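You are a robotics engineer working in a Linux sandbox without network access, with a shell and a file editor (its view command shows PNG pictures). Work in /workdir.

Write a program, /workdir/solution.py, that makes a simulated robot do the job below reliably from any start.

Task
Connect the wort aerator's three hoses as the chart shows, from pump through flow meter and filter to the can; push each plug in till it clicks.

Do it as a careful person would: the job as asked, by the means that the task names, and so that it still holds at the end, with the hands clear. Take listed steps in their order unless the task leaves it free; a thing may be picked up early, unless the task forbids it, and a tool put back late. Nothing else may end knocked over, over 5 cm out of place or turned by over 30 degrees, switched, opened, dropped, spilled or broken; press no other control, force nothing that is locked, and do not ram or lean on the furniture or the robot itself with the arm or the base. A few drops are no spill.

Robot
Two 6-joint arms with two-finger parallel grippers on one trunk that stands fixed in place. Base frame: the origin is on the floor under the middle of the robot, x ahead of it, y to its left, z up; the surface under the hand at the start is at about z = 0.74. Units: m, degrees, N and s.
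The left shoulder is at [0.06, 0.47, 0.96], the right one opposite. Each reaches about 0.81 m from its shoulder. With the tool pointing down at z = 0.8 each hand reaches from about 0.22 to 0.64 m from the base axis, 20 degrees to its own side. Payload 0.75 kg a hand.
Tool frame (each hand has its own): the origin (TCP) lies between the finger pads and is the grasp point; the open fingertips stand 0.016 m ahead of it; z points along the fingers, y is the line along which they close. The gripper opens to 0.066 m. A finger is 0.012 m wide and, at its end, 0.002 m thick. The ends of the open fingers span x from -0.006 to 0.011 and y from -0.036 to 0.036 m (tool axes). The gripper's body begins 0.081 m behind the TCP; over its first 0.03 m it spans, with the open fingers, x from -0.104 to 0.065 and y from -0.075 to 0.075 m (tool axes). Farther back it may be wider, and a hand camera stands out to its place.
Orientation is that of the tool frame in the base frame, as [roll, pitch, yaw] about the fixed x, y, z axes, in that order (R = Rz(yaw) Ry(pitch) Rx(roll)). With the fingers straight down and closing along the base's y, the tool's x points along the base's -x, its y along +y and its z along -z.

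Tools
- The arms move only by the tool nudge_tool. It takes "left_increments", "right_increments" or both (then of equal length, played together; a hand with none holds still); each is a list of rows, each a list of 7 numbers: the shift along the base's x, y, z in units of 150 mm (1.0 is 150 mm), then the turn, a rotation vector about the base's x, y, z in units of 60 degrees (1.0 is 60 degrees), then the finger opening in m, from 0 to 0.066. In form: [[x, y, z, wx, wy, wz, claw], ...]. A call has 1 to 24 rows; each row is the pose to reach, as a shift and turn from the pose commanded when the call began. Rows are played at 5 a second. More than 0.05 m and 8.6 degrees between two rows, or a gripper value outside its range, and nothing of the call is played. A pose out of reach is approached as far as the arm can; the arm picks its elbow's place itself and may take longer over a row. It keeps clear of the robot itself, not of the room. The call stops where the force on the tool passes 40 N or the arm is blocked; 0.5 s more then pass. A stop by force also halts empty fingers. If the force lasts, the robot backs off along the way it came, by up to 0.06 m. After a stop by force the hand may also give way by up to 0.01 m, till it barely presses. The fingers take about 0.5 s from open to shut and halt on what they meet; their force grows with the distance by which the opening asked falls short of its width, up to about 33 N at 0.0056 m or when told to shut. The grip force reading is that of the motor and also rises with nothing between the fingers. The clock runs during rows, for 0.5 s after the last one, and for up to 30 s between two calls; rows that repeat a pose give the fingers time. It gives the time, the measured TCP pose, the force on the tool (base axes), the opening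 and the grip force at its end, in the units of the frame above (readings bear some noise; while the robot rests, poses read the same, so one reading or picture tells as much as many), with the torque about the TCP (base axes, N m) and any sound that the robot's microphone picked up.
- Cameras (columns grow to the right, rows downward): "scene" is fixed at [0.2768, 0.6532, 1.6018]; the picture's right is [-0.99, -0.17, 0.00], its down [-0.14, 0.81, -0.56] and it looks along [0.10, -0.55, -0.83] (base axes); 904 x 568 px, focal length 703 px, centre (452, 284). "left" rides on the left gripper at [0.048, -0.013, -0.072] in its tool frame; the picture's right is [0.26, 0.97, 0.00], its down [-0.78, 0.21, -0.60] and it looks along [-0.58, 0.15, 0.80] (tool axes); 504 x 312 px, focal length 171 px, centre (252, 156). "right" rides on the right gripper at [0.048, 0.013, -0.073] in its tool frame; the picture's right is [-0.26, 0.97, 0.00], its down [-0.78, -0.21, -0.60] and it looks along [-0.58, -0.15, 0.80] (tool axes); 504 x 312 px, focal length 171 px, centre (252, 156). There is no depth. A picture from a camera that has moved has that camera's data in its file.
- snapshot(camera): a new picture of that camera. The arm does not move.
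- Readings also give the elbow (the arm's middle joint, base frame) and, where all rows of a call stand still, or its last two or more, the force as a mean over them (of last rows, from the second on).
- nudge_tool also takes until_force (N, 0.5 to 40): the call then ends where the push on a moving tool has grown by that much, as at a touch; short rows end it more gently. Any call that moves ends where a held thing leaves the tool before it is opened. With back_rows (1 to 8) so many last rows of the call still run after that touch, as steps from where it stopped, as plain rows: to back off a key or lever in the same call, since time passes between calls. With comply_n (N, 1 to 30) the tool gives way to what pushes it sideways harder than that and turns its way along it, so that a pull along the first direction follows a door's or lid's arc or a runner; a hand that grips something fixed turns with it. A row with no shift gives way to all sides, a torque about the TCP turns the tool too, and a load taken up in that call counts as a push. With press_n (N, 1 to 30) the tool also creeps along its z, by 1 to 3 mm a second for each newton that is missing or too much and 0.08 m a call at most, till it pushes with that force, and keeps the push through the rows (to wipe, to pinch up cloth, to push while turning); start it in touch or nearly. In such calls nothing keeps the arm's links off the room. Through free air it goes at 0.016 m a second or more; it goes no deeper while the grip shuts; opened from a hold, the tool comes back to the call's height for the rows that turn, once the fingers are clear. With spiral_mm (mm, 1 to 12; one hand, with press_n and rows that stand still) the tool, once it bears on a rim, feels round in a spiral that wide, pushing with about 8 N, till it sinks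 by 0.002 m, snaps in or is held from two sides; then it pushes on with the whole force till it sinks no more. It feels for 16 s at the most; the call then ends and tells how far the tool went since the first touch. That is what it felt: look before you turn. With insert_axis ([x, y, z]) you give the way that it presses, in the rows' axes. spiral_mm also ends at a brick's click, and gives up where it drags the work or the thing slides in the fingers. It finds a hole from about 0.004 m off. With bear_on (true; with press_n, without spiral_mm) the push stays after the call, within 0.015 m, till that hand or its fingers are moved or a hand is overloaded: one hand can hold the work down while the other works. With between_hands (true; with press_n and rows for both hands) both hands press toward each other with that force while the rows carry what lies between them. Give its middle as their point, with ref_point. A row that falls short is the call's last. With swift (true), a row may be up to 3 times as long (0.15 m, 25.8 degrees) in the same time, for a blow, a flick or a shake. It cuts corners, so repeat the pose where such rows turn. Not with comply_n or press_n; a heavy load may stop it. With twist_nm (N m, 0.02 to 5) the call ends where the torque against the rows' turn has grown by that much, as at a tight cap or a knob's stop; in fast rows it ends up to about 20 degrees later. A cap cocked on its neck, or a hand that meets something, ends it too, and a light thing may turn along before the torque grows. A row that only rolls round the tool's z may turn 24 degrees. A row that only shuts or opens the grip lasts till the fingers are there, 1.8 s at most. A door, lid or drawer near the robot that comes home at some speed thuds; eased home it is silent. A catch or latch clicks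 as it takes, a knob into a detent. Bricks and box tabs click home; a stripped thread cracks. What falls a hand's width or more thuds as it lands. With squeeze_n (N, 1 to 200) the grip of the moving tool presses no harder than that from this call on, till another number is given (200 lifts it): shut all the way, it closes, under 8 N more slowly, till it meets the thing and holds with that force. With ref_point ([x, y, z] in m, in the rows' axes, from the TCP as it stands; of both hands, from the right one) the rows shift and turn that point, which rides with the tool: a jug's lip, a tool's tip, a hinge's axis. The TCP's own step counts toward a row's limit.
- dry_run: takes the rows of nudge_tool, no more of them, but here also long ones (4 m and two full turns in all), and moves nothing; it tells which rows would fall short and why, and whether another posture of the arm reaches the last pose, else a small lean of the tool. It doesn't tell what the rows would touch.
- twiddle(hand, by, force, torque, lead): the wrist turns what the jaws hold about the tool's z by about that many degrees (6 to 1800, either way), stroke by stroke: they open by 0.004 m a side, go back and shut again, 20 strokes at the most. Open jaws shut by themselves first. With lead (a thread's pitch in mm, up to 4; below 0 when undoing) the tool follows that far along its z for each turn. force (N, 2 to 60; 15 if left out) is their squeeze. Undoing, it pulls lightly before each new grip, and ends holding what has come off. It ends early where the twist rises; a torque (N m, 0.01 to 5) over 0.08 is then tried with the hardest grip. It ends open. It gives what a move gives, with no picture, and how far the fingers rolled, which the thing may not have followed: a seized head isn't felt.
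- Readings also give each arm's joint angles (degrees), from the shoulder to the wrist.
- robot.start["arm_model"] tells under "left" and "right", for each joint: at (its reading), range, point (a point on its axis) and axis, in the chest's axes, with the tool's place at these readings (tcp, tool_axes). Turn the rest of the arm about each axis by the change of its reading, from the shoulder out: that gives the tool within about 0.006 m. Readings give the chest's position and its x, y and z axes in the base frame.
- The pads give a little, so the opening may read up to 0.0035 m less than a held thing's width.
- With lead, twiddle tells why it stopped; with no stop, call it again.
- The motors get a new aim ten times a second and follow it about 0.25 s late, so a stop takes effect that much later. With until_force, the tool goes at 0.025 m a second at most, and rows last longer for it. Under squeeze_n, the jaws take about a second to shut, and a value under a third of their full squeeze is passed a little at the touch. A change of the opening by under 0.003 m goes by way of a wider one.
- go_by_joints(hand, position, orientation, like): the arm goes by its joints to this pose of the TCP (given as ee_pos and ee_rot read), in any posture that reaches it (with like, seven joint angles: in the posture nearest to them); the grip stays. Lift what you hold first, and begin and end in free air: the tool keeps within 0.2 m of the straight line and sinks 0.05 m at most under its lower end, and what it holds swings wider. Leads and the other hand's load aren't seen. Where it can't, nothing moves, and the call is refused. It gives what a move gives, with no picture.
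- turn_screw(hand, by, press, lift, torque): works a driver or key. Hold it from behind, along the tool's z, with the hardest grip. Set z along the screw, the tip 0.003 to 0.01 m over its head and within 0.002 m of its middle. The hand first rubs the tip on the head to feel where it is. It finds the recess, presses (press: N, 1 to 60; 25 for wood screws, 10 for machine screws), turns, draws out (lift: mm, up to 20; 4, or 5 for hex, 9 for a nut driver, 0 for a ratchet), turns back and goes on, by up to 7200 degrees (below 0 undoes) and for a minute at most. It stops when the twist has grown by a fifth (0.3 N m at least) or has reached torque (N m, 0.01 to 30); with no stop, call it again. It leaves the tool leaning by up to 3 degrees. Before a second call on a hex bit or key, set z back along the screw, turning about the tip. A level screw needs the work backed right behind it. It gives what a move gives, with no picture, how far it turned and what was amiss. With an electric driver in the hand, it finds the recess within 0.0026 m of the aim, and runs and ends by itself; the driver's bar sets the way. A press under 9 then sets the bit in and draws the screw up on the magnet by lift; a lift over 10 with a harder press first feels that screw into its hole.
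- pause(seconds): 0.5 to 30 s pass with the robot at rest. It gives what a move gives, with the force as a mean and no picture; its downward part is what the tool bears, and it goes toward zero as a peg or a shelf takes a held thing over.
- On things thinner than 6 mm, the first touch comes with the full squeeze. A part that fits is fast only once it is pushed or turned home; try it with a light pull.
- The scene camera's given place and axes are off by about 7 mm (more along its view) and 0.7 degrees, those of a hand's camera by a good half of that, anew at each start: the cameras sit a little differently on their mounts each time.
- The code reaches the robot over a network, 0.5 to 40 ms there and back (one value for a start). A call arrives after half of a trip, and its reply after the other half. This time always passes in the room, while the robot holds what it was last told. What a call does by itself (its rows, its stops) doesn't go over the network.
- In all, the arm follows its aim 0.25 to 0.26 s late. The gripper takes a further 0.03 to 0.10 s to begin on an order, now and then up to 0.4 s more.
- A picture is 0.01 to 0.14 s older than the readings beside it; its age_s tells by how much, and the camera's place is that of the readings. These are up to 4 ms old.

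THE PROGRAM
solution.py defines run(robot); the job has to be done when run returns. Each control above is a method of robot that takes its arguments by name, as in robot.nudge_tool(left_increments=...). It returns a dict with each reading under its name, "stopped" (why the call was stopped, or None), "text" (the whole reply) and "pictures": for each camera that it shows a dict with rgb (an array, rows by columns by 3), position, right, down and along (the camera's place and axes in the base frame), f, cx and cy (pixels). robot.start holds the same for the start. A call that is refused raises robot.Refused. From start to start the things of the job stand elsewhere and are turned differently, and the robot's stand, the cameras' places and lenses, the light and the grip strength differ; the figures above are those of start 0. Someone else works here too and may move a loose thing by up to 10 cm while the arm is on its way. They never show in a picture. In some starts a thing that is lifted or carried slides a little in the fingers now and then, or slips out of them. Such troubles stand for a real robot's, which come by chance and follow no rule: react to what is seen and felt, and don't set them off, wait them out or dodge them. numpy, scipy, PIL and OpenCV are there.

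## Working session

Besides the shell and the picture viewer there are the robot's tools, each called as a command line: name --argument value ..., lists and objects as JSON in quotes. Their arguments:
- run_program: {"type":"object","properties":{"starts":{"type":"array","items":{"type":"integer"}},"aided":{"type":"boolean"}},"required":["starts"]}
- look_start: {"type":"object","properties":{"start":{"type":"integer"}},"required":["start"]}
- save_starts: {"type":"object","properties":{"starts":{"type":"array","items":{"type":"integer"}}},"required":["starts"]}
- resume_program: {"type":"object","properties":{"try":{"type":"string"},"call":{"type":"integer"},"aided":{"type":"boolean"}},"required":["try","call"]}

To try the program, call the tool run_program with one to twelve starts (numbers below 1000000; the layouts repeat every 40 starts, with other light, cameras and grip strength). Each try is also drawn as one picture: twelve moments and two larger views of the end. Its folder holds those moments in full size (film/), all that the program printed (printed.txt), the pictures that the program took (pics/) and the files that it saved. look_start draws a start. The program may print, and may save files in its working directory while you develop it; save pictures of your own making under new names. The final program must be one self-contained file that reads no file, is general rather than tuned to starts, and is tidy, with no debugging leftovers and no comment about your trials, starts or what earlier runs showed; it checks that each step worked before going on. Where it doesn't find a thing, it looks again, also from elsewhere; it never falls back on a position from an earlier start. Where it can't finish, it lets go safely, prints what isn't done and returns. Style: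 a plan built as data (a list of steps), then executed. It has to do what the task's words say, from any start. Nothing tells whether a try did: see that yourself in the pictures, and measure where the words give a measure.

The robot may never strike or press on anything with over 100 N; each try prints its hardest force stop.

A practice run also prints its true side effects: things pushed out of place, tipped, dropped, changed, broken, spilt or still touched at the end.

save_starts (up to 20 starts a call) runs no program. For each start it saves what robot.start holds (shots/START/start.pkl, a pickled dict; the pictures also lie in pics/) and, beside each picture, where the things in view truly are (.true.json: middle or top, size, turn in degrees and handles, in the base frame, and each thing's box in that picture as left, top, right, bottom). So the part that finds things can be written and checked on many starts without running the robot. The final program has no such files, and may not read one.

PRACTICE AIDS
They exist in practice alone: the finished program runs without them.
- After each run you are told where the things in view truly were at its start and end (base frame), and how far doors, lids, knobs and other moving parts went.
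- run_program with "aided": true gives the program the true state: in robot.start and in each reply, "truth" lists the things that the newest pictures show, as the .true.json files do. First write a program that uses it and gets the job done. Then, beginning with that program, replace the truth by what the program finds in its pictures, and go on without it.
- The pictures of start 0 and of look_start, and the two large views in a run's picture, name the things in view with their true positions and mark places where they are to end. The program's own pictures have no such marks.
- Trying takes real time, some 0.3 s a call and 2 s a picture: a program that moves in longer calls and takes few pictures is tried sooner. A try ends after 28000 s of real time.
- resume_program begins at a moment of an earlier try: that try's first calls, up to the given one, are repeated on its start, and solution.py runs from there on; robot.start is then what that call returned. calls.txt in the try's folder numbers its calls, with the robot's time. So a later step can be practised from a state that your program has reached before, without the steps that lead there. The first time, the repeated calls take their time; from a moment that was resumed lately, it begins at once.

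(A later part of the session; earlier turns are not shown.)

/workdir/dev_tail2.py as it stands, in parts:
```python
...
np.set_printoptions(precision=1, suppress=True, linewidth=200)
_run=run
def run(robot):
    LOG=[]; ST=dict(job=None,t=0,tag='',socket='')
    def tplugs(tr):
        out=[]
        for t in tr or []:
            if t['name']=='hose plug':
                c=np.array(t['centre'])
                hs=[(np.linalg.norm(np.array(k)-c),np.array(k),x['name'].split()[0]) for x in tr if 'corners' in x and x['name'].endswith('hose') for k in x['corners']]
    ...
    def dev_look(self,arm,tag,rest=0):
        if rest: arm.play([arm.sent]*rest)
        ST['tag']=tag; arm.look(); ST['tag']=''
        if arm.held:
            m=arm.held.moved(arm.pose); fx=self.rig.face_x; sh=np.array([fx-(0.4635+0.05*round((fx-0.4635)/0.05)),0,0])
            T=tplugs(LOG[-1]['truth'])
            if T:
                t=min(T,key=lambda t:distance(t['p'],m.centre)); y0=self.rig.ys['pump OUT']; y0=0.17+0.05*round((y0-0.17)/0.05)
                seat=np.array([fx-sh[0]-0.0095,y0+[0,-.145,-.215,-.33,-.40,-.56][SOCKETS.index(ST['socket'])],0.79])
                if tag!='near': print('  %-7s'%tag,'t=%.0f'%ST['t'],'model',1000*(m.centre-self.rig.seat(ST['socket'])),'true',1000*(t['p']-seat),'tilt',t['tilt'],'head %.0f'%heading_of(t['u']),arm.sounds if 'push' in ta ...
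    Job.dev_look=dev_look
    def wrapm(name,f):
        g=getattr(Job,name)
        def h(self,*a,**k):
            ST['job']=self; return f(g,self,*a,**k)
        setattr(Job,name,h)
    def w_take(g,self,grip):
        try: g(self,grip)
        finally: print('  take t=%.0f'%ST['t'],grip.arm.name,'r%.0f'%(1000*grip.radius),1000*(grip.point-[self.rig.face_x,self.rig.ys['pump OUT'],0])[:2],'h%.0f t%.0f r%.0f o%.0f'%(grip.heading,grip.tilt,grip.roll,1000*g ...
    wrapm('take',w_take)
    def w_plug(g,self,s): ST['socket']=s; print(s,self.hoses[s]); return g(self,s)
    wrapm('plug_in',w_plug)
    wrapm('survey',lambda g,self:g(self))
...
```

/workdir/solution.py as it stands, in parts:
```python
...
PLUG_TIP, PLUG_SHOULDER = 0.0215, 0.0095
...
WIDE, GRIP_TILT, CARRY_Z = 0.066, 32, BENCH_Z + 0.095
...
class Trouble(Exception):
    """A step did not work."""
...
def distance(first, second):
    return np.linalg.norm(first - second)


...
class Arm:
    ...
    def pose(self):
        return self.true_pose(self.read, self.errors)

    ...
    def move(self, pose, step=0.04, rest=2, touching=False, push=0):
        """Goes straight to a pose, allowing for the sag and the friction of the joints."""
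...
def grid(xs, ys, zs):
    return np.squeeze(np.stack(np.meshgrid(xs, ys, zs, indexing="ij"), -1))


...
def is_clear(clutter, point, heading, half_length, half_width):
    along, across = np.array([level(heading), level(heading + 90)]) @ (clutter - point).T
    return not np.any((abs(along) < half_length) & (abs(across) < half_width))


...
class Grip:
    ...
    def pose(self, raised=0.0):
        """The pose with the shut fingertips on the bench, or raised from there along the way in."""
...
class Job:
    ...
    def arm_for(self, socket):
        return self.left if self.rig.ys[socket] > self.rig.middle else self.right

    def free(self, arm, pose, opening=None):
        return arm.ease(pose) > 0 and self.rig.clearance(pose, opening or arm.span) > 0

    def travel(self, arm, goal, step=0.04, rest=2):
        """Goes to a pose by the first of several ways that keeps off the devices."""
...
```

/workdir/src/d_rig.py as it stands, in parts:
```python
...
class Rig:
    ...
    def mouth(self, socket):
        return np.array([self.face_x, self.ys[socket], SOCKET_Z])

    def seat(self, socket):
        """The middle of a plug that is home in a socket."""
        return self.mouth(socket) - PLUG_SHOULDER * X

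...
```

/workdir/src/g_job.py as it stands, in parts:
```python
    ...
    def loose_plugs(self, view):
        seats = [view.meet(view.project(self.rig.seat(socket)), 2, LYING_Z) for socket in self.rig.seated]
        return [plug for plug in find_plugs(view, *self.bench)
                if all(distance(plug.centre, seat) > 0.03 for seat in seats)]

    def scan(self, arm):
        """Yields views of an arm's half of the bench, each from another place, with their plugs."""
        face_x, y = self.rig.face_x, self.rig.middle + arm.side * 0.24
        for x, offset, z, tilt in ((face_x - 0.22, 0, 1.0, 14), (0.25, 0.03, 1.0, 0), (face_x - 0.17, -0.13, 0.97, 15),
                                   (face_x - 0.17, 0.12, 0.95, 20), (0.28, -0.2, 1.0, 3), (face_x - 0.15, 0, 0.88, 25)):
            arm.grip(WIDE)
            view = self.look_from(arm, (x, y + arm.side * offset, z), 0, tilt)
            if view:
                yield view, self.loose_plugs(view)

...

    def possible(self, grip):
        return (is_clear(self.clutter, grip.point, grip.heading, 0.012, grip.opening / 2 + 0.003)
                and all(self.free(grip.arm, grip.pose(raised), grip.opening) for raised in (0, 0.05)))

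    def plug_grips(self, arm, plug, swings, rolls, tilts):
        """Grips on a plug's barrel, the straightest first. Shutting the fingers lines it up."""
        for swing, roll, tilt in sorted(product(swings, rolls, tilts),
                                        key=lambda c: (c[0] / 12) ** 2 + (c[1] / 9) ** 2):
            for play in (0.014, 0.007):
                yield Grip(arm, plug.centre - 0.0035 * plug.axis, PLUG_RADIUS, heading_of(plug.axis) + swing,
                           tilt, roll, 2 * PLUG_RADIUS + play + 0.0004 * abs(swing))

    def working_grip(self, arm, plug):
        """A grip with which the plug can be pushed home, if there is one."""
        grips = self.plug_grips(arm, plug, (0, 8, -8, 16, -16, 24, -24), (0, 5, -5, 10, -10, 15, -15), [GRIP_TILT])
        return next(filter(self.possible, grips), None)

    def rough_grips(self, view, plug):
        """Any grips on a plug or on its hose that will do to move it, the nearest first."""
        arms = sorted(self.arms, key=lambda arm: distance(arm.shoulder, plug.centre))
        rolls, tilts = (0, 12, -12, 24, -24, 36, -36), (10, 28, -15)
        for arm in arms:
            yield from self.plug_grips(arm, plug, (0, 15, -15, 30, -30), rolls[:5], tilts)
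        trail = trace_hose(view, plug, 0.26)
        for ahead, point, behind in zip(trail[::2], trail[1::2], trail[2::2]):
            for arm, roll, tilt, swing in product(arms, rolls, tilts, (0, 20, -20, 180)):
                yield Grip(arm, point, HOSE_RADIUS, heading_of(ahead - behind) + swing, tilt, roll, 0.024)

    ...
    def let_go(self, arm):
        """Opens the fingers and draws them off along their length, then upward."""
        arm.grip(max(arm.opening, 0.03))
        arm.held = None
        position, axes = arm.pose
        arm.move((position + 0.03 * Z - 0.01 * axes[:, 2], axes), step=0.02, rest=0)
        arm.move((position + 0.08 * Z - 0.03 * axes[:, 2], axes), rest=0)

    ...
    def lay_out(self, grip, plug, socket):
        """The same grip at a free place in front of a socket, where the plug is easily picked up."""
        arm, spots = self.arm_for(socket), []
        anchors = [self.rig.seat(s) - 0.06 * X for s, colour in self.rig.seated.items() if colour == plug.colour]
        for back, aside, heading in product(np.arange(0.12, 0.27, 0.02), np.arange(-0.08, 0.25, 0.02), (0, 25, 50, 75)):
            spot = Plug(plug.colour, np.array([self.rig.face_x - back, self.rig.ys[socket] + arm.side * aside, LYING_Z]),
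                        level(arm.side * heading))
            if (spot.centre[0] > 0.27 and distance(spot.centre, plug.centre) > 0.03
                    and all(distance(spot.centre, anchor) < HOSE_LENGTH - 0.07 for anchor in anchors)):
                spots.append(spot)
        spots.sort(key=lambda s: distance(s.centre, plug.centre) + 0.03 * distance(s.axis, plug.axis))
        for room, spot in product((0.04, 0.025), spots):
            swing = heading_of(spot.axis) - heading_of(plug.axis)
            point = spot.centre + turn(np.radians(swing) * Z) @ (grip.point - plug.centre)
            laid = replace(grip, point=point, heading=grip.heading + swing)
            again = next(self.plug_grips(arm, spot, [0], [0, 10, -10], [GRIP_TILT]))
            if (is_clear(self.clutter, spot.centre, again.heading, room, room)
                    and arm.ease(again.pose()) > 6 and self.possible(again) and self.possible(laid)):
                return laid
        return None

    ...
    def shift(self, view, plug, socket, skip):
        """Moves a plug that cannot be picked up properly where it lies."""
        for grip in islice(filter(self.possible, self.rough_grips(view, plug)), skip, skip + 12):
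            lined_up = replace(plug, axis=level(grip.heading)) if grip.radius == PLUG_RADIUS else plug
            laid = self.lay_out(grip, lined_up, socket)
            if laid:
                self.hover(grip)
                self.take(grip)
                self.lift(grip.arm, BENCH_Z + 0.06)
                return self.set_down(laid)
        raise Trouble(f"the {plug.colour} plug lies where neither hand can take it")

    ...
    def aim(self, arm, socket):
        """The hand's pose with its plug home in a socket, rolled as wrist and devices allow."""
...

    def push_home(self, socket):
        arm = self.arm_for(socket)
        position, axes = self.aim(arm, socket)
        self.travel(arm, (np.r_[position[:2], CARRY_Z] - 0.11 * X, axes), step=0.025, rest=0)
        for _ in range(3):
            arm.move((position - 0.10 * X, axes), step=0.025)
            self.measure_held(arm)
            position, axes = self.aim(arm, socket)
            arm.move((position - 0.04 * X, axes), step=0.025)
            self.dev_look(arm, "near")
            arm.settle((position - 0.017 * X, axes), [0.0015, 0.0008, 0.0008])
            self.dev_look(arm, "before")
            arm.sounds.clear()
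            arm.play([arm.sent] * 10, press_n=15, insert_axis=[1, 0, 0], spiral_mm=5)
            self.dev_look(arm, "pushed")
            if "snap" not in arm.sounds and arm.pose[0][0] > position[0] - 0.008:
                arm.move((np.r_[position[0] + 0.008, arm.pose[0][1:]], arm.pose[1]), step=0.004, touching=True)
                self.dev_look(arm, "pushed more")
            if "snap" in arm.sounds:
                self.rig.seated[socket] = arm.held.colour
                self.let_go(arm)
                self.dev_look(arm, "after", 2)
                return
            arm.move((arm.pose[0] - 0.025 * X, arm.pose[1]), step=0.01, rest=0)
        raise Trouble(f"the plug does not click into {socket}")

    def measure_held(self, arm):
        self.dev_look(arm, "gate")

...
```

```bash
cd /workdir; python - <<'E'
s=open('/workdir/src/g_job.py').read()
a=s.index("    def push_home(self, socket):"); b=s.index("    def measure_held(self, arm):")
s=s[:a]+'''    def press(self, arm, seated):
        """Pushes ever harder from just before the socket's mouth; tells whether the plug clicked."""
        position, axes = seated
        arm.sounds.clear()
        arm.move((position - 0.010 * X, axes), step=0.005, rest=1, touching=True, push=0.3)
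        for force in (1.5, 3, 4.5, 6, 7.5, 9):
            before = arm.pose[0]
            arm.move((before + 0.004 * X, axes), step=0.01, touching=True, push=force)
            short = position - arm.pose[0]
            self.dev_note(force, -short, arm.sounds)
            if "snap" in arm.sounds:
                arm.move((arm.pose[0], arm.pose[1]), step=0.02, rest=1, touching=True)
                return True
            stuck = arm.pose[0][0] - before[0] < 0.001 and short[0] > 0.008
            if stuck or short[0] < -0.008 or np.linalg.norm(short[1:]) > 0.006:
                break
        return False

    def push_home(self, socket):
        arm = self.arm_for(socket)
        position, axes = self.aim(arm, socket)
        self.travel(arm, (np.r_[position[:2], CARRY_Z] - 0.11 * X, axes), step=0.025, rest=0)
        arm.move((position - 0.10 * X, axes), step=0.025)
        self.measure_held(arm)
        position, axes = self.aim(arm, socket)
        arm.move((position - 0.05 * X, axes), step=0.025)
        self.dev_look(arm, "near")
        offsets = grid(0, *[np.arange(-0.006, 0.0061, 0.0005)] * 2).reshape(-1, 3)
        chance = np.exp(-np.sum(offsets ** 2, axis=1) / (2 * 0.002 ** 2))
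        for _ in range(9):
            catches = np.linalg.norm(offsets[:, None] - offsets, axis=2) < 0.0018
            target = position + offsets[np.argmax(catches @ chance)]
            for back in (0.03, 0.021, 0.0185, 0.016):
                arm.move((target - back * X, axes), step=0.02, rest=1)
                if back < 0.03 and distance(arm.pose[0][1:], target[1:]) < 0.001:
                    break
            tried = (arm.pose[0] - position) * [0, 1, 1]
            self.dev_look(arm, "before")
            if self.press(arm, (target, axes)):
                self.dev_look(arm, "pushed")
                self.rig.seated[socket] = arm.held.colour
                self.let_go(arm)
                self.dev_look(arm, "after", 2)
                return
            chance *= 1 - 0.9 * np.exp(-(np.linalg.norm(offsets - tried, axis=1) / 0.002) ** 4)
            arm.move((np.r_[position[0] - 0.04, arm.pose[0][1:]], axes), step=0.02, rest=1, touching=True)
        raise Trouble(f"the plug does not click into {socket}")

'''+s[b:]
s=s.replace('''((face_x - 0.22, 0, 1.0, 14), (0.25, 0.03, 1.0, 0), (face_x - 0.17, -0.13, 0.97, 15),
                                   (face_x - 0.17, 0.12, 0.95, 20), (0.28, -0.2, 1.0, 3), (face_x - 0.15, 0, 0.88, 25))''','''((face_x - 0.24, 0, 1.06, 8), (face_x - 0.17, -0.13, 0.97, 15), (face_x - 0.17, 0.12, 0.95, 20),
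                                   (face_x - 0.25, -0.15, 0.95, 0), (face_x - 0.25, 0.05, 0.95, 0), (face_x - 0.15, 0, 0.88, 25))''')
a=s.index("    def possible(self, grip):"); b=s.index("    def plug_grips(")
s=s[:a]+'''    def possible(self, grip):
        return all(self.free(grip.arm, grip.pose(raised), grip.opening) for raised in (0, 0.05))

    def unhindered(self, grip):
        return is_clear(self.clutter, grip.point, grip.heading, 0.012, grip.opening / 2 + 0.003)

'''+s[b:]
a=s.index("    def working_grip("); b=s.index("    def rough_grips(")
s=s[:a]+'''    def working_grip(self, arm, plug):
        """A grip with which the plug can be pushed home, clear of other hoses if that can be."""
        grips = list(self.plug_grips(arm, plug, range(-32, 33, 8), range(-18, 19, 6), [GRIP_TILT]))
        return next(filter(self.possible, [*filter(self.unhindered, grips), *grips[1::2]]), None)

'''+s[b:]
s=s.replace("np.arange(0.12, 0.27, 0.02), np.arange(-0.08, 0.25, 0.02), (0, 25, 50, 75))","np.arange(0.07, 0.21, 0.02), np.arange(-0.08, 0.25, 0.02), (0, 25, 50, 75))")
s=s.replace("(spot.centre[0] > 0.27 and distance","(distance")
s=s.replace("0.03 * distance(s.axis, plug.axis)","0.08 * distance(s.axis, plug.axis)")
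s=s.replace("for room, spot in product((0.04, 0.025), spots):","for room, spot in product((0.04, 0.02, 0), spots):")
s=s.replace('''        for grip in islice(filter(self.possible, self.rough_grips(view, plug)), skip, skip + 12):
''','''        grips = list(self.rough_grips(view, plug))
        for grip in islice(filter(self.possible, [*filter(self.unhindered, grips), *grips]), skip, skip + 12):
''')
open('/workdir/src/g_job.py','w').write(s)
s=open('/workdir/src/d_rig.py').read()
s=s.replace("self.mouth(socket) - PLUG_SHOULDER * X","self.mouth(socket) - 0.007 * X")
open('/workdir/src/d_rig.py','w').write(s)
s=open('/workdir/dev_tail2.py').read()
s=s.replace("seat=np.array([fx-sh[0]-0.0095,","seat=np.array([fx-sh[0]-0.0075,")
s=s.replace("if tag!='near': print(","if tag in('before','pushed'): print(")
s=s.replace("    Job.dev_look=dev_look\n","""    Job.dev_look=dev_look
    def dev_note(self,f,d,snd): print('   f%g'%f,1000*d,*snd,end='\\n' if snd else '')
    Job.dev_note=dev_note
""")
open('/workdir/dev_tail2.py','w').write(s)
E
cat src/[a-g]_*.py dev_tail2.py > solution.py
```

```text
(no output)
```

run_program --starts '[0]' --aided true

```text
start 0: the program ran to its end; ended at 306 s after 224 calls; force stops 0; side effects: none; picture: runs/020_start0/film.png
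truly, at the start (base frame, m): yellow hose middle [0.369, 0.141, 0.744]; hose plug middle [0.38, 0.403, 0.748], turned 179.0 degrees; hose plug middle [0.381, -0.12, 0.748], turned 1.0 degrees; red hose middle [0.287, 0.09, 0.744]; hose plug middle [0.312, 0.35, 0.748], turned 176.0 degrees; hose plug middle [0.284, -0.172, 0.748], turned -2.0 degrees; blue hose middle [0.428, 0.067, 0.744]; hose plug middle [0.405, 0.328, 0.748], turned -173.0 degrees; hose plug middle [0.473, -0.19, 0.748], turned 8.0 degrees
truly, at the end (base frame, m): yellow hose middle [0.381, 0.049, 0.762]; hose plug middle [0.506, 0.175, 0.79], turned -82.0 degrees; hose plug middle [0.506, -0.08, 0.79], turned 95.0 degrees; red hose middle [0.398, -0.066, 0.768]; hose plug middle [0.506, 0.105, 0.79], turned 75.0 degrees; hose plug middle [0.506, -0.24, 0.79], turned -93.0 degrees; blue hose middle [0.396, 0.154, 0.762]; hose plug middle [0.506, 0.32, 0.79], turned 86.0 degrees; hose plug middle [0.506, -0.01, 0.79], turned -109.0 degrees
pump OUT blue
  take t=68 left r8 [-109.3    4.8] h98 t32 r0 o30 off [ 0.7 -0.9  0.7] w 14.4
  before  t=82 model [-16.6   0.2  -0.5] true [-17.  -0.   0.] tilt 90 head 0 
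   f1.5 [-4.7  0.3 -0.4]   f3 [-0.2  0.4 -0.4] snap
  pushed  t=86 model [ 0.2  0.2 -0.5] true [-0. -0.  0.] tilt 91 head 0 ['snap']
meter IN blue
  take t=110 right r8 [ -68.2 -423.4] h-70 t32 r0 o30 off [1.2 3.3 1.4] w 14.1
  before  t=120 model [-21.2  -0.3  -0.5] true [-22.  -0.   0.] tilt 90 head 0 
   f1.5 [-5.1  0.  -0.7]   f3 [-3.2 -0.  -0.9]   f4.5 [ 0.  -0.2 -1.1] snap
  pushed  t=127 model [ 0.6 -0.3 -0.7] true [-0. -0.  0.] tilt 92 head 2 ['snap']
meter OUT yellow
  take t=150 right r8 [-133.9 -433. ] h-85 t32 r0 o30 off [-0.2  2.1  1.1] w 14.5
  before  t=162 model [-18.8  -0.4  -0.3] true [-20.  -1.   1.] tilt 91 head -2 
   f1.5 [-4.9  0.1 -1.1]   f3 [-2.6  0.2 -1.4]   f4.5 [ 1.8  0.3 -1.6] snap
  pushed  t=169 model [ 1.6 -0.  -1.2] true [-0. -0.  0.] tilt 90 head 0 ['snap']
filter IN yellow
  take t=194 left r8 [-145.6   28.6] h83 t32 r0 o30 off [ 1.5 -0.9  0.7] w 14.4
  before  t=206 model [-19.3  -0.5  -0.4] true [-19.  -1.  -1.] tilt 90 head -2 
   f1.5 [-9.3  0.7 -0.4]   f3 [-6.4  1.  -0.1]   f4.5 [-4.2  0.9 -0.4]   f6 [ 0.2  0.6 -0.4] snap
  pushed  t=214 model [0.3 0.5 0. ] true [-0. -0.  0.] tilt 91 head -2 ['snap']
filter OUT red
  take t=234 left r8 [-202.3   26.9] h88 t32 r0 o30 off [ 0.9 -0.1  0.6] w 14.6
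  before  t=245 model [-21.7   0.2  -0.2] true [-22.  -0.   0.] tilt 90 head 0 
   f1.5 [-8.2  0.2  0. ]   f3 [-4.6  0.4 -0.2]   f4.5 [-1.3  0.4 -0.6]   f6 [ 1.1 -0.  -0.8] snap
  pushed  t=254 model [ 1.3  0.  -0.5] true [-0. -0.  0.] tilt 91 head -2 ['snap']
can AIR red
  take t=279 right r8 [-230.1 -515.5] h-61 t32 r0 o30 off [-1.9  0.7  1.6] w 14.7
  before  t=290 model [-18.8   0.5  -0.2] true [-20.   1.   1.] tilt 90 head 0 
   f1.5 [-7.8 -0.2 -0.7]   f3 [-4.8 -0.2 -0.9]   f4.5 [-2.5 -0.4 -1.3]   f6 [ 1.8 -0.2 -1.6] snap
  pushed  t=298 model [ 2.  -0.2 -1.3] true [-0.  0.  0.] tilt 91 head 2 ['snap']
END t=306 6 pics 56 cpu 14
```

View /workdir/runs/020_start0/film.png

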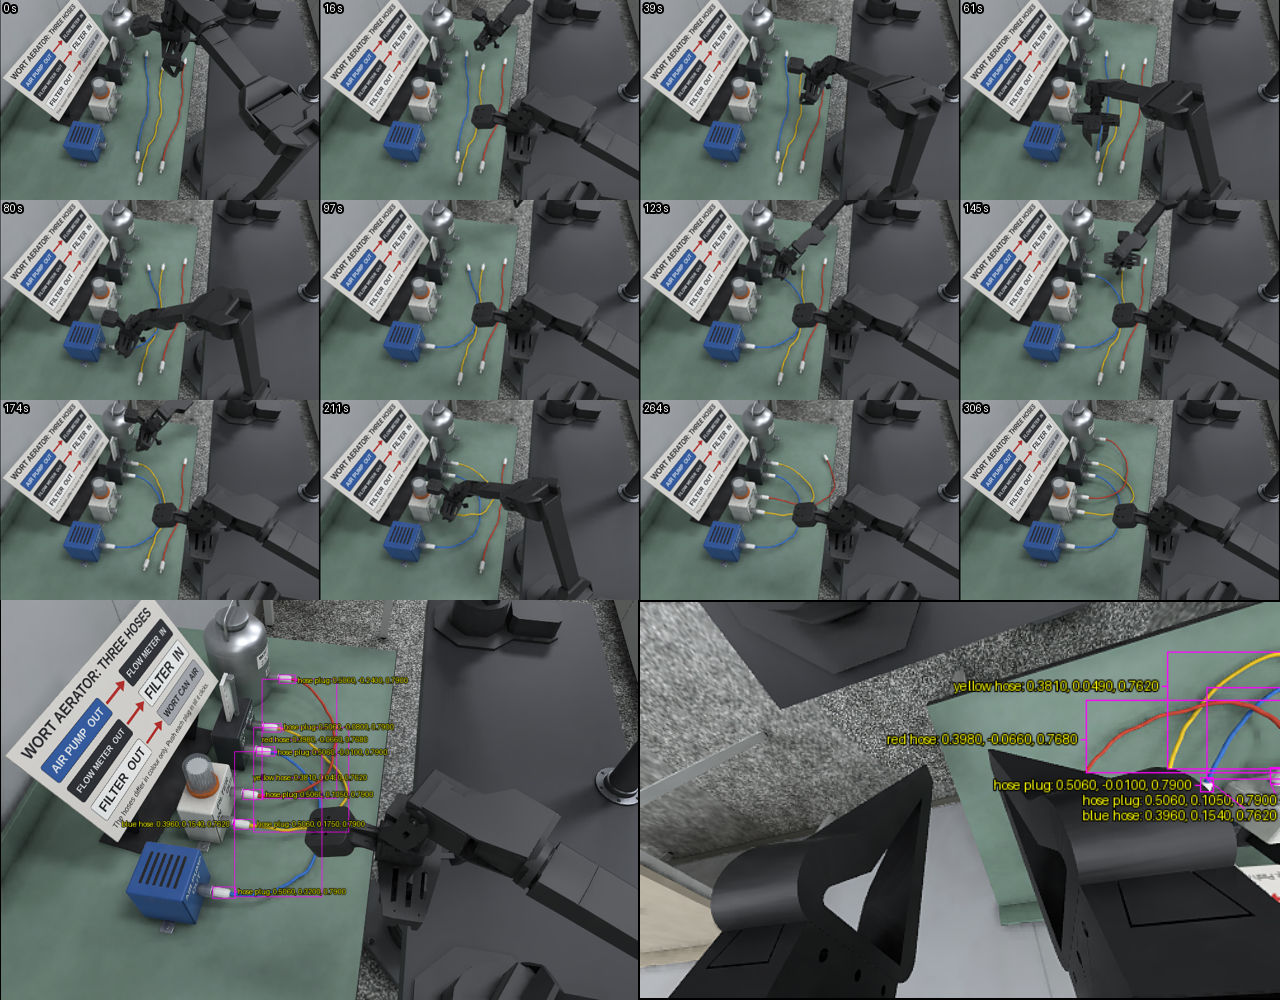

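```bash
cd /workdir; python - <<'E'
s=open('/workdir/dev_tail2.py').read()
s=s.replace("_run=run\n","""_run=run
import builtins
_f=open('dev.txt','w')
def print(*a,**k):
    builtins.print(*a,**k,file=_f,flush=True)
    t=' '.join(map(str,a))
    if ': ' in t or t.startswith(('END','   !','Trace')): builtins.print(t[:900])
""")
open('/workdir/dev_tail2.py','w').write(s)
E
cat src/[a-g]_*.py dev_tail2.py > solution.py; cp solution.py sol_v1.py
```

```text
(no output)
```

run_program --starts '[1,3,4,6,7,9,10,14]' --aided true

```text
start 1: the program ran to its end; ended at 157 s after 114 calls; force stops 1, the hardest at 40 N; side effects: none; picture: runs/021_start1/film.png
truly, at the start (base frame, m): yellow hose middle [0.331, 0.196, 0.746]; hose plug middle [0.339, 0.44, 0.748], turned -5.0 degrees; hose plug middle [0.458, -0.006, 0.748], turned -122.0 degrees; red hose middle [0.417, 0.008, 0.745]; hose plug middle [0.382, 0.266, 0.748], turned -13.0 degrees; hose plug middle [0.483, -0.244, 0.748], turned -169.0 degrees; blue hose middle [0.371, 0.02, 0.744]; hose plug middle [0.445, 0.263, 0.748], turned 166.0 degrees; hose plug middle [0.366, -0.233, 0.748], turned -4.0 degrees
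truly, at the end (base frame, m): yellow hose middle [0.357, 0.194, 0.746]; hose plug middle [0.34, 0.441, 0.748], turned 167.0 degrees; hose plug middle [0.479, -0.028, 0.748], turned 30.0 degrees; red hose middle [0.394, 0.203, 0.761]; hose plug middle [0.506, 0.37, 0.789], turned 78.0 degrees; hose plug middle [0.501, 0.04, 0.789], turned -101.0 degrees; blue hose middle [0.37, 0.021, 0.744]; hose plug middle [0.446, 0.265, 0.748], turned 163.0 degrees; hose chart middle [0.725, 0.152, 0.898], turned -90.0 degrees
   ! 155.5 right None stopped in row 7 (right hand): the force on the tool passed its limit at 40 N (the readings are from after the stop); the commanded pose is now the measured one
meter IN: the right arm stopped: stopped in row 7 (right hand): the force on the tool passed its limit at 40 N (the readings are from after the stop); the commanded pose is now the measured one
   ! 157.1 right None stopped in row 6 (right hand): the held thing left the tool; the commanded pose is now the measured one
Not finished: the right arm stopped: stopped in row 6 (right hand): the held thing left the tool; the commanded pose is now the measured one
END t=157 1 pics 29 cpu 10

start 3: the program ran to its end; ended at 521 s after 392 calls; force stops 1, the hardest at 40 N; side effects: none; picture: runs/021_start3/film.png
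truly, at the start (base frame, m): yellow hose middle [0.317, 0.121, 0.744]; hose plug middle [0.34, 0.382, 0.748], turned 177.0 degrees; hose plug middle [0.316, -0.141, 0.748], turned -2.0 degrees; red hose middle [0.486, 0.093, 0.746]; hose plug middle [0.513, 0.347, 0.748], turned 173.0 degrees; hose plug middle [0.52, -0.161, 0.748], turned 2.0 degrees; blue hose middle [0.502, -0.033, 0.744]; hose plug middle [0.561, 0.221, 0.748], turned 175.0 degrees; hose plug middle [0.471, -0.291, 0.748], turned -6.0 degrees
truly, at the end (base frame, m): yellow hose middle [0.449, -0.064, 0.766]; hose plug middle [0.556, 0.105, 0.79], turned 78.0 degrees; hose plug middle [0.556, -0.24, 0.789], turned -108.0 degrees; red hose middle [0.441, 0.067, 0.763]; hose plug middle [0.556, 0.175, 0.79], turned 87.0 degrees; hose plug middle [0.556, -0.08, 0.79], turned 92.0 degrees; blue hose middle [0.446, 0.14, 0.765]; hose plug middle [0.556, 0.32, 0.79], turned 91.0 degrees; hose plug middle [0.556, -0.01, 0.79], turned 90.0 degrees
pump OUT: the plug does not click into pump OUT
   ! 276.1 right snap stopped in row 4 (right hand): the force on the tool passed its limit at 40 N (the readings are from after the stop); the commanded pose is now the measured one
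meter IN: the right arm stopped: stopped in row 4 (right hand): the force on the tool passed its limit at 40 N (the readings are from after the stop); the commanded pose is now the measured one
   ! 278.0 right pop None
END t=521 6 pics 78 cpu 19

start 4: the program ran to its end; ended at 345 s after 254 calls; force stops 0; side effects: none; picture: runs/021_start4/film.png
truly, at the start (base frame, m): yellow hose middle [0.473, 0.016, 0.744]; hose plug middle [0.444, 0.274, 0.748], turned -165.0 degrees; hose plug middle [0.521, -0.241, 0.748], turned 8.0 degrees; red hose middle [0.365, -0.06, 0.744]; hose plug middle [0.293, 0.191, 0.748], turned -158.0 degrees; hose plug middle [0.429, -0.312, 0.748], turned 2.0 degrees; blue hose middle [0.39, -0.15, 0.747]; hose plug middle [0.484, 0.086, 0.748], turned 172.0 degrees; hose plug middle [0.361, -0.403, 0.748], turned -5.0 degrees
truly, at the end (base frame, m): yellow hose middle [0.446, 0.006, 0.763]; hose plug middle [0.556, 0.17, 0.79], turned 87.0 degrees; hose plug middle [0.556, -0.16, 0.79], turned 92.0 degrees; red hose middle [0.448, -0.216, 0.767]; hose plug middle [0.556, -0.045, 0.79], turned -89.0 degrees; hose plug middle [0.556, -0.39, 0.79], turned -114.0 degrees; blue hose middle [0.432, -0.105, 0.762]; hose plug middle [0.556, 0.025, 0.79], turned -86.0 degrees; hose plug middle [0.556, -0.23, 0.79], turned 94.0 degrees; funnel lid middle [0.405, 0.6, 0.752], turned -90.0 degrees
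END t=345 6 pics 60 cpu 16

start 6: the program ran to its end; ended at 162 s after 89 calls; force stops 6, the hardest at 55 N; side effects: none; picture: runs/021_start6/film.png
truly, at the start (base frame, m): yellow hose middle [0.427, 0.235, 0.744]; hose plug middle [0.451, 0.495, 0.748], turned 176.0 degrees; hose plug middle [0.426, -0.027, 0.748], turned -2.0 degrees; red hose middle [0.485, 0.118, 0.744]; hose plug middle [0.462, 0.378, 0.748], turned -173.0 degrees; hose plug middle [0.53, -0.14, 0.748], turned 8.0 degrees; blue hose middle [0.564, 0.137, 0.744]; hose plug middle [0.562, 0.399, 0.748], turned -178.0 degrees; hose plug middle [0.59, -0.124, 0.748], turned 3.0 degrees
truly, at the end (base frame, m): yellow hose middle [0.427, 0.235, 0.744]; hose plug middle [0.451, 0.495, 0.748], turned 176.0 degrees; hose plug middle [0.426, -0.027, 0.748], turned -2.0 degrees; red hose middle [0.485, 0.118, 0.744]; hose plug middle [0.462, 0.378, 0.748], turned -173.0 degrees; hose plug middle [0.53, -0.14, 0.748], turned 8.0 degrees; blue hose middle [0.564, 0.137, 0.744]; hose plug middle [0.562, 0.399, 0.748], turned -178.0 degrees; hose plug middle [0.59, -0.124, 0.748], turned 3.0 degrees; gasket ring middle [0.535, 0.748, 0.755], turned -90.0 degrees; sintered disc middle [0.605, 0.748, 0.757], turned -90.0 degrees; hose chart middle [0.833, 0.063, 0.898], turned -98.0 degrees
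   ! 67.0 left None stopped in row 2 (left hand): the force on the tool passed its limit at 42 N (the readings are from after the stop); the commanded pose is now the measured one
pump OUT: the left arm stopped: stopped in row 2 (left hand): the force on the tool passed its limit at 42 N (the readings are from after the stop); the commanded pose is now the measured one
   ! 84.7 left None stopped in row 4 (left hand): the force on the tool passed its limit at 52 N (the readings are from after the stop); the commanded pose is now the measured one
pump OUT: the left arm stopped: stopped in row 4 (left hand): the force on the tool passed its limit at 52 N (the readings are from after the stop); the commanded pose is now the measured one
   ! 102.8 left None stopped in row 4 (left hand): the force on the tool passed its limit at 46 N (the readings are from after the stop); the commanded pose is now the measured one
pump OUT: the left arm stopped: stopped in row 4 (left hand): the force on the tool passed its limit at 46 N (the readings are from after the stop); the commanded pose is now the measured one
   ! 121.1 left None stopped in row 4 (left hand): the force on the tool passed its limit at 42 N (the readings are from after the stop); the commanded pose is now the measured one
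pump OUT: the left arm stopped: stopped in row 4 (left hand): the force on the tool passed its limit at 42 N (the readings are from after the stop); the commanded pose is now the measured one
   ! 140.1 left None stopped in row 2 (left hand): the force on the tool passed its limit at 55 N (the readings are from after the stop); the commanded pose is now the measured one
pump OUT: the left arm stopped: stopped in row 2 (left hand): the force on the tool passed its limit at 55 N (the readings are from after the stop); the commanded pose is now the measured one
   ! 159.9 left None stopped in row 4 (left hand): the force on the tool passed its limit at 40 N (the readings are from after the stop); the commanded pose is now the measured one
pump OUT: the left arm stopped: stopped in row 4 (left hand): the force on the tool passed its limit at 40 N (the readings are from after the stop); the commanded pose is now the measured one
Not finished: pump OUT could not be connected
END t=162 0 pics 26 cpu 17

start 7: the program ran to its end; ended at 302 s after 217 calls; force stops 0; side effects: none; picture: runs/021_start7/film.png
truly, at the start (base frame, m): yellow hose middle [0.395, 0.206, 0.744]; hose plug middle [0.429, 0.466, 0.748], turned 174.0 degrees; hose plug middle [0.384, -0.055, 0.748], turned -4.0 degrees; red hose middle [0.517, 0.009, 0.746]; hose plug middle [0.549, 0.267, 0.748], turned 178.0 degrees; hose plug middle [0.525, -0.251, 0.748], turned 4.0 degrees; blue hose middle [0.491, 0.104, 0.744]; hose plug middle [0.456, 0.363, 0.748], turned -170.0 degrees; hose plug middle [0.551, -0.15, 0.748], turned 9.0 degrees
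truly, at the end (base frame, m): yellow hose middle [0.447, -0.015, 0.768]; hose plug middle [0.556, 0.155, 0.79], turned 82.0 degrees; hose plug middle [0.555, -0.19, 0.79], turned -91.0 degrees; red hose middle [0.432, 0.097, 0.762]; hose plug middle [0.556, 0.225, 0.79], turned 93.0 degrees; hose plug middle [0.556, -0.03, 0.79], turned 92.0 degrees; blue hose middle [0.446, 0.203, 0.763]; hose plug middle [0.556, 0.37, 0.79], turned 89.0 degrees; hose plug middle [0.555, 0.04, 0.79], turned -87.0 degrees
END t=302 6 pics 56 cpu 16

start 9: the program ran to its end; ended at 361 s after 257 calls; force stops 0; side effects: none; picture: runs/021_start9/film.png
truly, at the start (base frame, m): yellow hose middle [0.279, 0.25, 0.744]; hose plug middle [0.338, 0.504, 0.748], turned 171.0 degrees; hose plug middle [0.261, -0.009, 0.748], turned 177.0 degrees; red hose middle [0.391, 0.122, 0.744]; hose plug middle [0.394, 0.384, 0.748], turned -178.0 degrees; hose plug middle [0.412, -0.139, 0.748], turned 2.0 degrees; blue hose middle [0.31, 0.047, 0.744]; hose plug middle [0.383, 0.293, 0.748], turned -23.0 degrees; hose plug middle [0.309, -0.211, 0.748], turned -178.0 degrees
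truly, at the end (base frame, m): yellow hose middle [0.25, 0.122, 0.754]; hose plug middle [0.455, 0.155, 0.79], turned 70.0 degrees; hose plug middle [0.254, -0.042, 0.748], turned -129.0 degrees; red hose middle [0.345, 0.207, 0.766]; hose plug middle [0.456, 0.37, 0.79], turned 89.0 degrees; hose plug middle [0.456, 0.04, 0.79], turned 100.0 degrees; blue hose middle [0.332, 0.094, 0.762]; hose plug middle [0.456, 0.225, 0.79], turned -90.0 degrees; hose plug middle [0.456, -0.03, 0.79], turned 97.0 degrees
can AIR: the right arm stopped: out of reach
can AIR: the right arm stopped: out of reach
can AIR: the right arm stopped: out of reach
can AIR: the right arm stopped: out of reach
can AIR: the right arm stopped: out of reach
can AIR: the right arm stopped: out of reach
Not finished: can AIR could not be connected
END t=361 5 pics 62 cpu 18

start 10: the program ran to its end; ended at 401 s after 269 calls; force stops 1, the hardest at 40 N; side effects: none; picture: runs/021_start10/film.png
truly, at the start (base frame, m): yellow hose middle [0.233, -0.072, 0.744]; hose plug middle [0.247, 0.19, 0.748], turned 179.0 degrees; hose plug middle [0.243, -0.333, 0.748], turned 1.0 degrees; red hose middle [0.429, 0.035, 0.744]; hose plug middle [0.467, 0.294, 0.748], turned 174.0 degrees; hose plug middle [0.413, -0.226, 0.748], turned -5.0 degrees; blue hose middle [0.36, -0.077, 0.744]; hose plug middle [0.417, 0.178, 0.748], turned 169.0 degrees; hose plug middle [0.325, -0.337, 0.748], turned -10.0 degrees
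truly, at the end (base frame, m): yellow hose middle [0.233, -0.072, 0.744]; hose plug middle [0.247, 0.19, 0.748], turned 179.0 degrees; hose plug middle [0.243, -0.333, 0.748], turned 1.0 degrees; red hose middle [0.348, 0.058, 0.761]; hose plug middle [0.456, 0.22, 0.789], turned 87.0 degrees; hose plug middle [0.456, -0.11, 0.79], turned 94.0 degrees; blue hose middle [0.337, -0.037, 0.753]; hose plug middle [0.352, 0.204, 0.748], turned -172.0 degrees; hose plug middle [0.456, -0.18, 0.79], turned 95.0 degrees; gasket ring middle [0.435, 0.598, 0.755], turned -90.0 degrees
   ! 160.2 right None stopped in row 1 (right hand): the force on the tool passed its limit at 40 N (the readings are from after the stop); the commanded pose is now the measured one
meter OUT: the right fingers shut on 17.2 mm
filter IN: the blue plug is no longer where it was
filter IN: the blue plug is no longer where it was
filter IN: the left fingers shut on 17.6 mm
filter IN: no loose plug of the blue hose is in sight
filter IN: no loose plug of the blue hose is in sight
filter IN: no loose plug of the blue hose is in sight
Not finished: filter IN could not be connected
END t=401 3 pics 81 cpu 32

start 14: the program ran to its end; ended at 211 s after 144 calls; force stops 0; side effects: aer hose blue is still touched; picture: runs/021_start14/film.png
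truly, at the start (base frame, m): yellow hose middle [0.288, 0.039, 0.744]; hose plug middle [0.294, 0.3, 0.748], turned -180.0 degrees; hose plug middle [0.304, -0.223, 0.748], turned 2.0 degrees; red hose middle [0.385, -0.038, 0.744]; hose plug middle [0.396, 0.223, 0.748], turned 179.0 degrees; hose plug middle [0.395, -0.3, 0.748], turned 1.0 degrees; blue hose middle [0.484, -0.118, 0.744]; hose plug middle [0.448, 0.142, 0.748], turned -170.0 degrees; hose plug middle [0.542, -0.373, 0.748], turned 11.0 degrees; hose chart middle [0.728, 0.124, 0.898], turned -91.0 degrees
truly, at the end (base frame, m): yellow hose middle [0.287, 0.039, 0.744]; hose plug middle [0.294, 0.3, 0.748], turned -179.0 degrees; hose plug middle [0.304, -0.223, 0.748], turned 1.0 degrees; red hose middle [0.385, -0.005, 0.753]; hose plug middle [0.486, 0.189, 0.748], turned -45.0 degrees; hose plug middle [0.506, -0.13, 0.79], turned 97.0 degrees; blue hose middle [0.401, 0.087, 0.768]; hose plug middle [0.501, 0.267, 0.79], turned 103.0 degrees; hose plug middle [0.506, -0.06, 0.79], turned -100.0 degrees; hose chart middle [0.728, 0.124, 0.898], turned -91.0 degrees
   ! 209.2 left None stopped in row 5 (left hand): the arm was blocked; the commanded pose is now the measured one
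filter IN: the left arm stopped: stopped in row 5 (left hand): the arm was blocked; the commanded pose is now the measured one
   ! 211.2 left None stopped in row 7 (left hand): the arm was blocked; the commanded pose is now the measured one
Not finished: the left arm stopped: stopped in row 7 (left hand): the arm was blocked; the commanded pose is now the measured one
END t=211 3 pics 38 cpu 13
```

```bash
cd /workdir; for s in 1 3; do echo == $s; cut -c1-220 runs/021_start$s/dev.txt | head -60; done; for s in 6 10 14; do echo == $s; grep -E "take|set down|^[a-z]" runs/021_start$s/dev.txt | cut -c1-130; done
```

```text
== 1
pump OUT red
  take t=69 left r8 [-133.9 -105.9] h101 t32 r0 o30 off [-0.7 -1.2  1.1] w 14.6
  before  t=81 model [-21.2   0.1  -0.3] true [-21.  -1.   0.] tilt 92 head 0 
   f1.5 [-11.8  -1.5  -5.4]  before  t=89 model [-16.1   1.1   1.9] true [-16.   0.   3.] tilt 94 head 0 
   f1.5 [-11.6  -0.1  -2.4]  before  t=96 model [-18.2  -2.3   0.5] true [-19.  -4.   1.] tilt 95 head -2 
   f1.5 [-11.9  -1.7  -3.8]  before  t=102 model [-20.7   2.6  -2.4] true [-21.   1.  -2.] tilt 95 head 0 
   f1.5 [-6.5 -0.1 -0.5]   f3 [-3.9  0.2 -0.6]   f4.5 [-2.2 -0.1 -0.9]   f6 [ 0.6  0.4 -0.9] snap
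  pushed  t=109 model [ 0.7  2.2 -2.4] true [-0.  1. -1.] tilt 95 head -2 ['snap']
meter IN red
  take t=132 right r8 [ -77.2 -440.3] h-64 t32 r6 o33 off [1.1 1.2 0.4] w 14.7
  before  t=143 model [-18.7   0.5  -0.3] true [-19.   0.   0.] tilt 95 head -2 
   f1.5 [-9.2  0.5 -1. ]   f3 [-6.1  0.8 -1.2]   f4.5 [-4.3  1.2 -1.4]   f6 [-3.3  1.6 -1.7]   f7.5 [-1.8  2.  -1.5]   f9 [-0.5  2.3 -1.5]   ! 155.5 right None stopped in row 7 (right hand): the force on the tool passed 
meter IN: the right arm stopped: stopped in row 7 (right hand): the force on the tool passed its limit at 40 N (the readings are from after the stop); the commanded pose is now the measured one
   ! 157.1 right None stopped in row 6 (right hand): the held thing left the tool; the commanded pose is now the measured one
Not finished: the right arm stopped: stopped in row 6 (right hand): the held thing left the tool; the commanded pose is now the measured one
END t=157 1 pics 29 cpu 10
== 3
pump OUT blue
  take t=70 left r8 [  -3.4 -102.5] h53 t32 r-18 o36 off [ 2.7 -2.8  2.5] w 14.5
  before  t=83 model [-18.6  -0.1   0.4] true [-11.  -0.  -1.] tilt 92 head 0 
   f1.5 [-11.7   1.7  -4.4]  before  t=89 model [-20.8  -0.1  -1.3] true [-14.  -1.  -1.] tilt 97 head -2 
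   f1.5 [-12.5   1.9  -5.1]   f3 [-10.8   2.9  -6.8]  before  t=96 model [-20.5   2.8   1.3] true [-15.   1.   3.] tilt 106 head -5 
   f1.5 [-14.7  -0.9  -7.9]  before  t=103 model [-21.1  -2.    0.4] true [-17.  -3.   3.] tilt 111 head -5 
   f1.5 [-13.4   1.5  -6.4]  before  t=111 model [-16.2   1.2   3.5] true [-13.  -1.   9.] tilt 122 head -10 
   f1.5 [-5.1  0.9  0.5]   f3 [-4.1  1.4 -0.9]   f4.5 [-2.8  2.  -2.9]   f6 [-0.7  3.  -5.5]  before  t=121 model [-21.    2.5  -2.2] true [-22.  -0.   5.] tilt 139 head -17 
   f1.5 [-3.8  0.9  1.5]   f3 [-0.2  1.7  1. ]   f4.5 [ 1.6  2.  -1.3]   f6 [ 4.7  3.  -4.3]   f7.5 [ 9.   3.3 -6.3]  before  t=134 model [-16.5  -1.5  -3.3] true [-25.  -5.   7.] tilt 163 head -67 
   f1.5 [-2.5  3.2  2. ]   f3 [7.  7.3 5.9]  before  t=143 model [-19.1  -1.1   2.5] true [-28.  -4.  13.] tilt 163 head -67 
   f1.5 [-3.   3.2  2.4]   f3 [6.7 6.  5.9]  before  t=152 model [-18.5  -4.1  -0.5] true [-27.  -7.  10.] tilt 163 head -67 
   f1.5 [-5.2  4.9  0.9]   f3 [3.  9.3 3.8]pump OUT: the plug does not click into pump OUT
  set down [-130.     3.8] h0
  take t=180 left r8 [-103.9   41.1] h19 t32 r0 o30 off [2.4 1.3 1.1] w 14.5
  before  t=190 model [-19.5   0.   -0.7] true [-18.  -1.   0.] tilt 90 head 0 
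   f1.5 [-6.2  0.8 -0.2]   f3 [-4.6  0.9 -0.4]   f4.5 [-0.7  1.1 -0.5] snap
  pushed  t=196 model [-0.6  0.9 -0.5] true [ 0. -0.  0.] tilt 90 head -2 ['snap']
meter IN blue
  take t=219 right r8 [ -99.  -432.3] h-83 t32 r12 o33 off [1.5 0.9 0.2] w 14.3
  before  t=230 model [-22.   -0.   -0.2] true [-22.   1.  -1.] tilt 90 head 0 
   f1.5 [-7.6 -0.2 -3. ]   f3 [-5.1  0.2 -5.6]   f4.5 [-3.8  0.5 -7.4]  before  t=243 model [-15.6   0.2   2.4] true [-17.   1.   3.] tilt 104 head 0 
   f1.5 [-10.    1.5  -2.5]  before  t=249 model [-20.1   2.3  -1.1] true [-22.   3.  -1.] tilt 103 head -2 
   f1.5 [-7.7 -1.9 -3.6]   f3 [-5.5 -2.  -3.7]   f4.5 [-3.5 -1.6 -4.3]   f6 [-3.2 -1.6 -4.8]   f7.5 [-1.4 -1.8 -5.3]   f9 [ 1.4 -2.3 -5.9]  before  t=265 model [-19.9  -1.2  -0.8] true [-27.  -1.   1.] tilt 97 head 0 
   f1.5 [-5.5 -1.2 -0.7]   f3 [-2.7  0.8 -2.7]   f4.5 [ 0.9  1.  -2.7]   f6 [ 3.5  1.2 -2.7]   f7.5 [ 5.5  1.2 -2.6]   ! 276.1 right snap stopped in row 4 (right hand): the force on the tool passed its limit at 40 N (the
meter IN: the right arm stopped: stopped in row 4 (right hand): the force on the tool passed its limit at 40 N (the readings are from after the stop); the commanded pose is now the measured one
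   ! 278.0 right pop None
  set down [-130. -332.] h2
  take t=301 right r8 [-133.8 -351.7] h-27 t32 r0 o23 off [1.7 2.3 4.4] w 14.6
  before  t=310 model [-20.7  -0.4  -0.7] true [-20.  -0.  -1.] tilt 87 head 0 
   f1.5 [-6.7 -0.2  0.3]   f3 [-4.3 -0.2 -0.9]   f4.5 [-0.7 -0.6 -1.8] snap
  pushed  t=318 model [-0.4  0.1 -1.8] true [ 0. -0. -1.] tilt 94 head -2 ['snap']
meter OUT red
  take t=341 right r8 [ -73.5 -426.8] h-83 t32 r18 o36 off [-0.4  2.   2.1] w 14.5
  before  t=354 model [-19.5   0.1  -0.6] true [-19.   1.   0.] tilt 92 head 0 
   f1.5 [-5.9 -0.8 -0.7]   f3 [-3.3 -0.9 -0.8]   f4.5 [ 0.5 -1.3 -0.9] snap
  pushed  t=361 model [ 0.7 -0.9 -0.8] true [ 0. -0. -1.] tilt 93 head 2 ['snap']
filter IN red
  take t=383 left r8 [-41.2  18.4] h27 t28 r24 o35 off [ 1.1 -3.1  1.2] w 14.4
  set down [-112.    -7.8] h25
  take t=408 left r8 [-104.6   20.2] h70 t32 r0 o30 off [-0.1 -0.2  1. ] w 14.4
  before  t=421 model [-16.4  -0.1   0.5] true [-16.  -0.   1.] tilt 90 head 0 
   f1.5 [-6.6  0.4 -0.6]   f3 [-3.7  0.6 -0.6]   f4.5 [ 0.   0.7 -0.8] snap
  pushed  t=428 model [ 0.3  0.3 -0.6] true [ 0. -0.  0.] tilt 91 head -2 ['snap']
filter OUT yellow
  take t=448 left r8 [-224.2   59.2] h88 t32 r0 o30 off [-0.3  0.1  1.7] w 14.4
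  before  t=461 model [-18.1  -0.4  -0.7] true [-19.  -0.   1.] tilt 91 head 0 
   f1.5 [-7.7  0.4 -1.7]   f3 [-4.3  0.2 -1.6]   f4.5 [ 0.9  0.7 -2. ] snap
  pushed  t=467 model [ 1.1  0.5 -1.7] true [ 0. -0.  0.] tilt 90 head -2 ['snap']
can AIR yellow
  take t=493 right r8 [-252.7 -470. ] h-66 t32 r0 o30 off [ 1.2  1.2 -1.5] w 14.5
  before  t=505 model [-18.4  -0.1  -0.2] true [-16.   1.  -2.] tilt 90 head 2 
   f1.5 [-10.6  -1.    0.6]   f3 [-7.1 -1.2  0.3]   f4.5 [-3.4 -1.3  0.7]   f6 [-1.8 -1.2  0.4] snap
  pushed  t=513 model [-1.9 -0.8  0.4] true [ 0.  0. -1.] tilt 92 head 2 ['snap']
END t=521 6 pics 78 cpu 19
== 6
pump OUT blue
  take t=67 left r8 [-2.2 26.1] h76 t32 r-18 o36 off [-15.1  -2.4  20.5] w 33.5
pump OUT: the left arm stopped: stopped in row 2 (left hand): the force on the tool passed its limit at 42 N (the readings are fro
  take t=85 left r8 [-2.5 26.3] h76 t32 r-18 o36 off [-12.3 -11.1  51.9] w 35.8
pump OUT: the left arm stopped: stopped in row 4 (left hand): the force on the tool passed its limit at 52 N (the readings are fro
  take t=103 left r8 [-2.5 26.1] h76 t32 r-18 o36 off [-15.  -11.3  51. ] w 38.1
pump OUT: the left arm stopped: stopped in row 4 (left hand): the force on the tool passed its limit at 46 N (the readings are fro
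  take t=121 left r8 [-2.4 26.7] h76 t32 r-18 o36 off [-15.3 -14.3  35.4] w 35.5
pump OUT: the left arm stopped: stopped in row 4 (left hand): the force on the tool passed its limit at 42 N (the readings are fro
  take t=140 left r8 [-2.  26.4] h76 t32 r-18 o29 off [-11.8  -6.8  28.3] w 28.0
pump OUT: the left arm stopped: stopped in row 2 (left hand): the force on the tool passed its limit at 55 N (the readings are fro
  take t=160 left r8 [-2.2 26.3] h76 t32 r-18 o36 off [-11.5  -9.4  51. ] w 36.0
pump OUT: the left arm stopped: stopped in row 4 (left hand): the force on the tool passed its limit at 40 N (the readings are fro
== 10
pump OUT red
  take t=66 left r8 [ 1.9 70.3] h52 t32 r-18 o43 off [ 1.6 -2.1  2.1] w 14.6
meter IN red
  take t=119 right r8 [ -48.3 -415.7] h-81 t32 r6 o30 off [-1.4 -0.3  0.7] w 14.7
meter OUT blue
  take t=160 right r8 [-139.8 -553. ] h-101 t32 r0 o30 off [ 0.5 -0.4  0.7] w 17.2
meter OUT: the right fingers shut on 17.2 mm
  take t=185 right r8 [-141.8 -553.1] h-102 t32 r0 o30 off [-0.7 -0.3  0.9] w 14.3
filter IN blue
filter IN: the blue plug is no longer where it was
filter IN: the blue plug is no longer where it was
  take t=273 left r8 [-104.6  -26.6] h123 t32 r0 o33 off [10.1  2.7  5.4] w 17.6
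filter IN: the left fingers shut on 17.6 mm
filter IN: no loose plug of the blue hose is in sight
filter IN: no loose plug of the blue hose is in sight
filter IN: no loose plug of the blue hose is in sight
== 14
pump OUT blue
  take t=69 left r8 [ -65.7 -130.5] h93 t32 r-6 o33 off [ 1.4 -3.5  2.6] w 14.7
meter IN blue
  take t=110 right r8 [ -58.9 -420.5] h-68 t32 r0 o30 off [1.5 2.9 1.3] w 14.6
meter OUT red
  take t=152 right r8 [-118.9 -567.9] h-91 t32 r0 o30 off [-2.2 -0.3  1.3] w 14.4
filter IN red
  take t=200 left r8 [-115.7  -43.4] h100 t32 r0 o23 off [ 1.6 -1.1 11.9] w 14.1
filter IN: the left arm stopped: stopped in row 5 (left hand): the arm was blocked; the commanded pose is now the measured one
```

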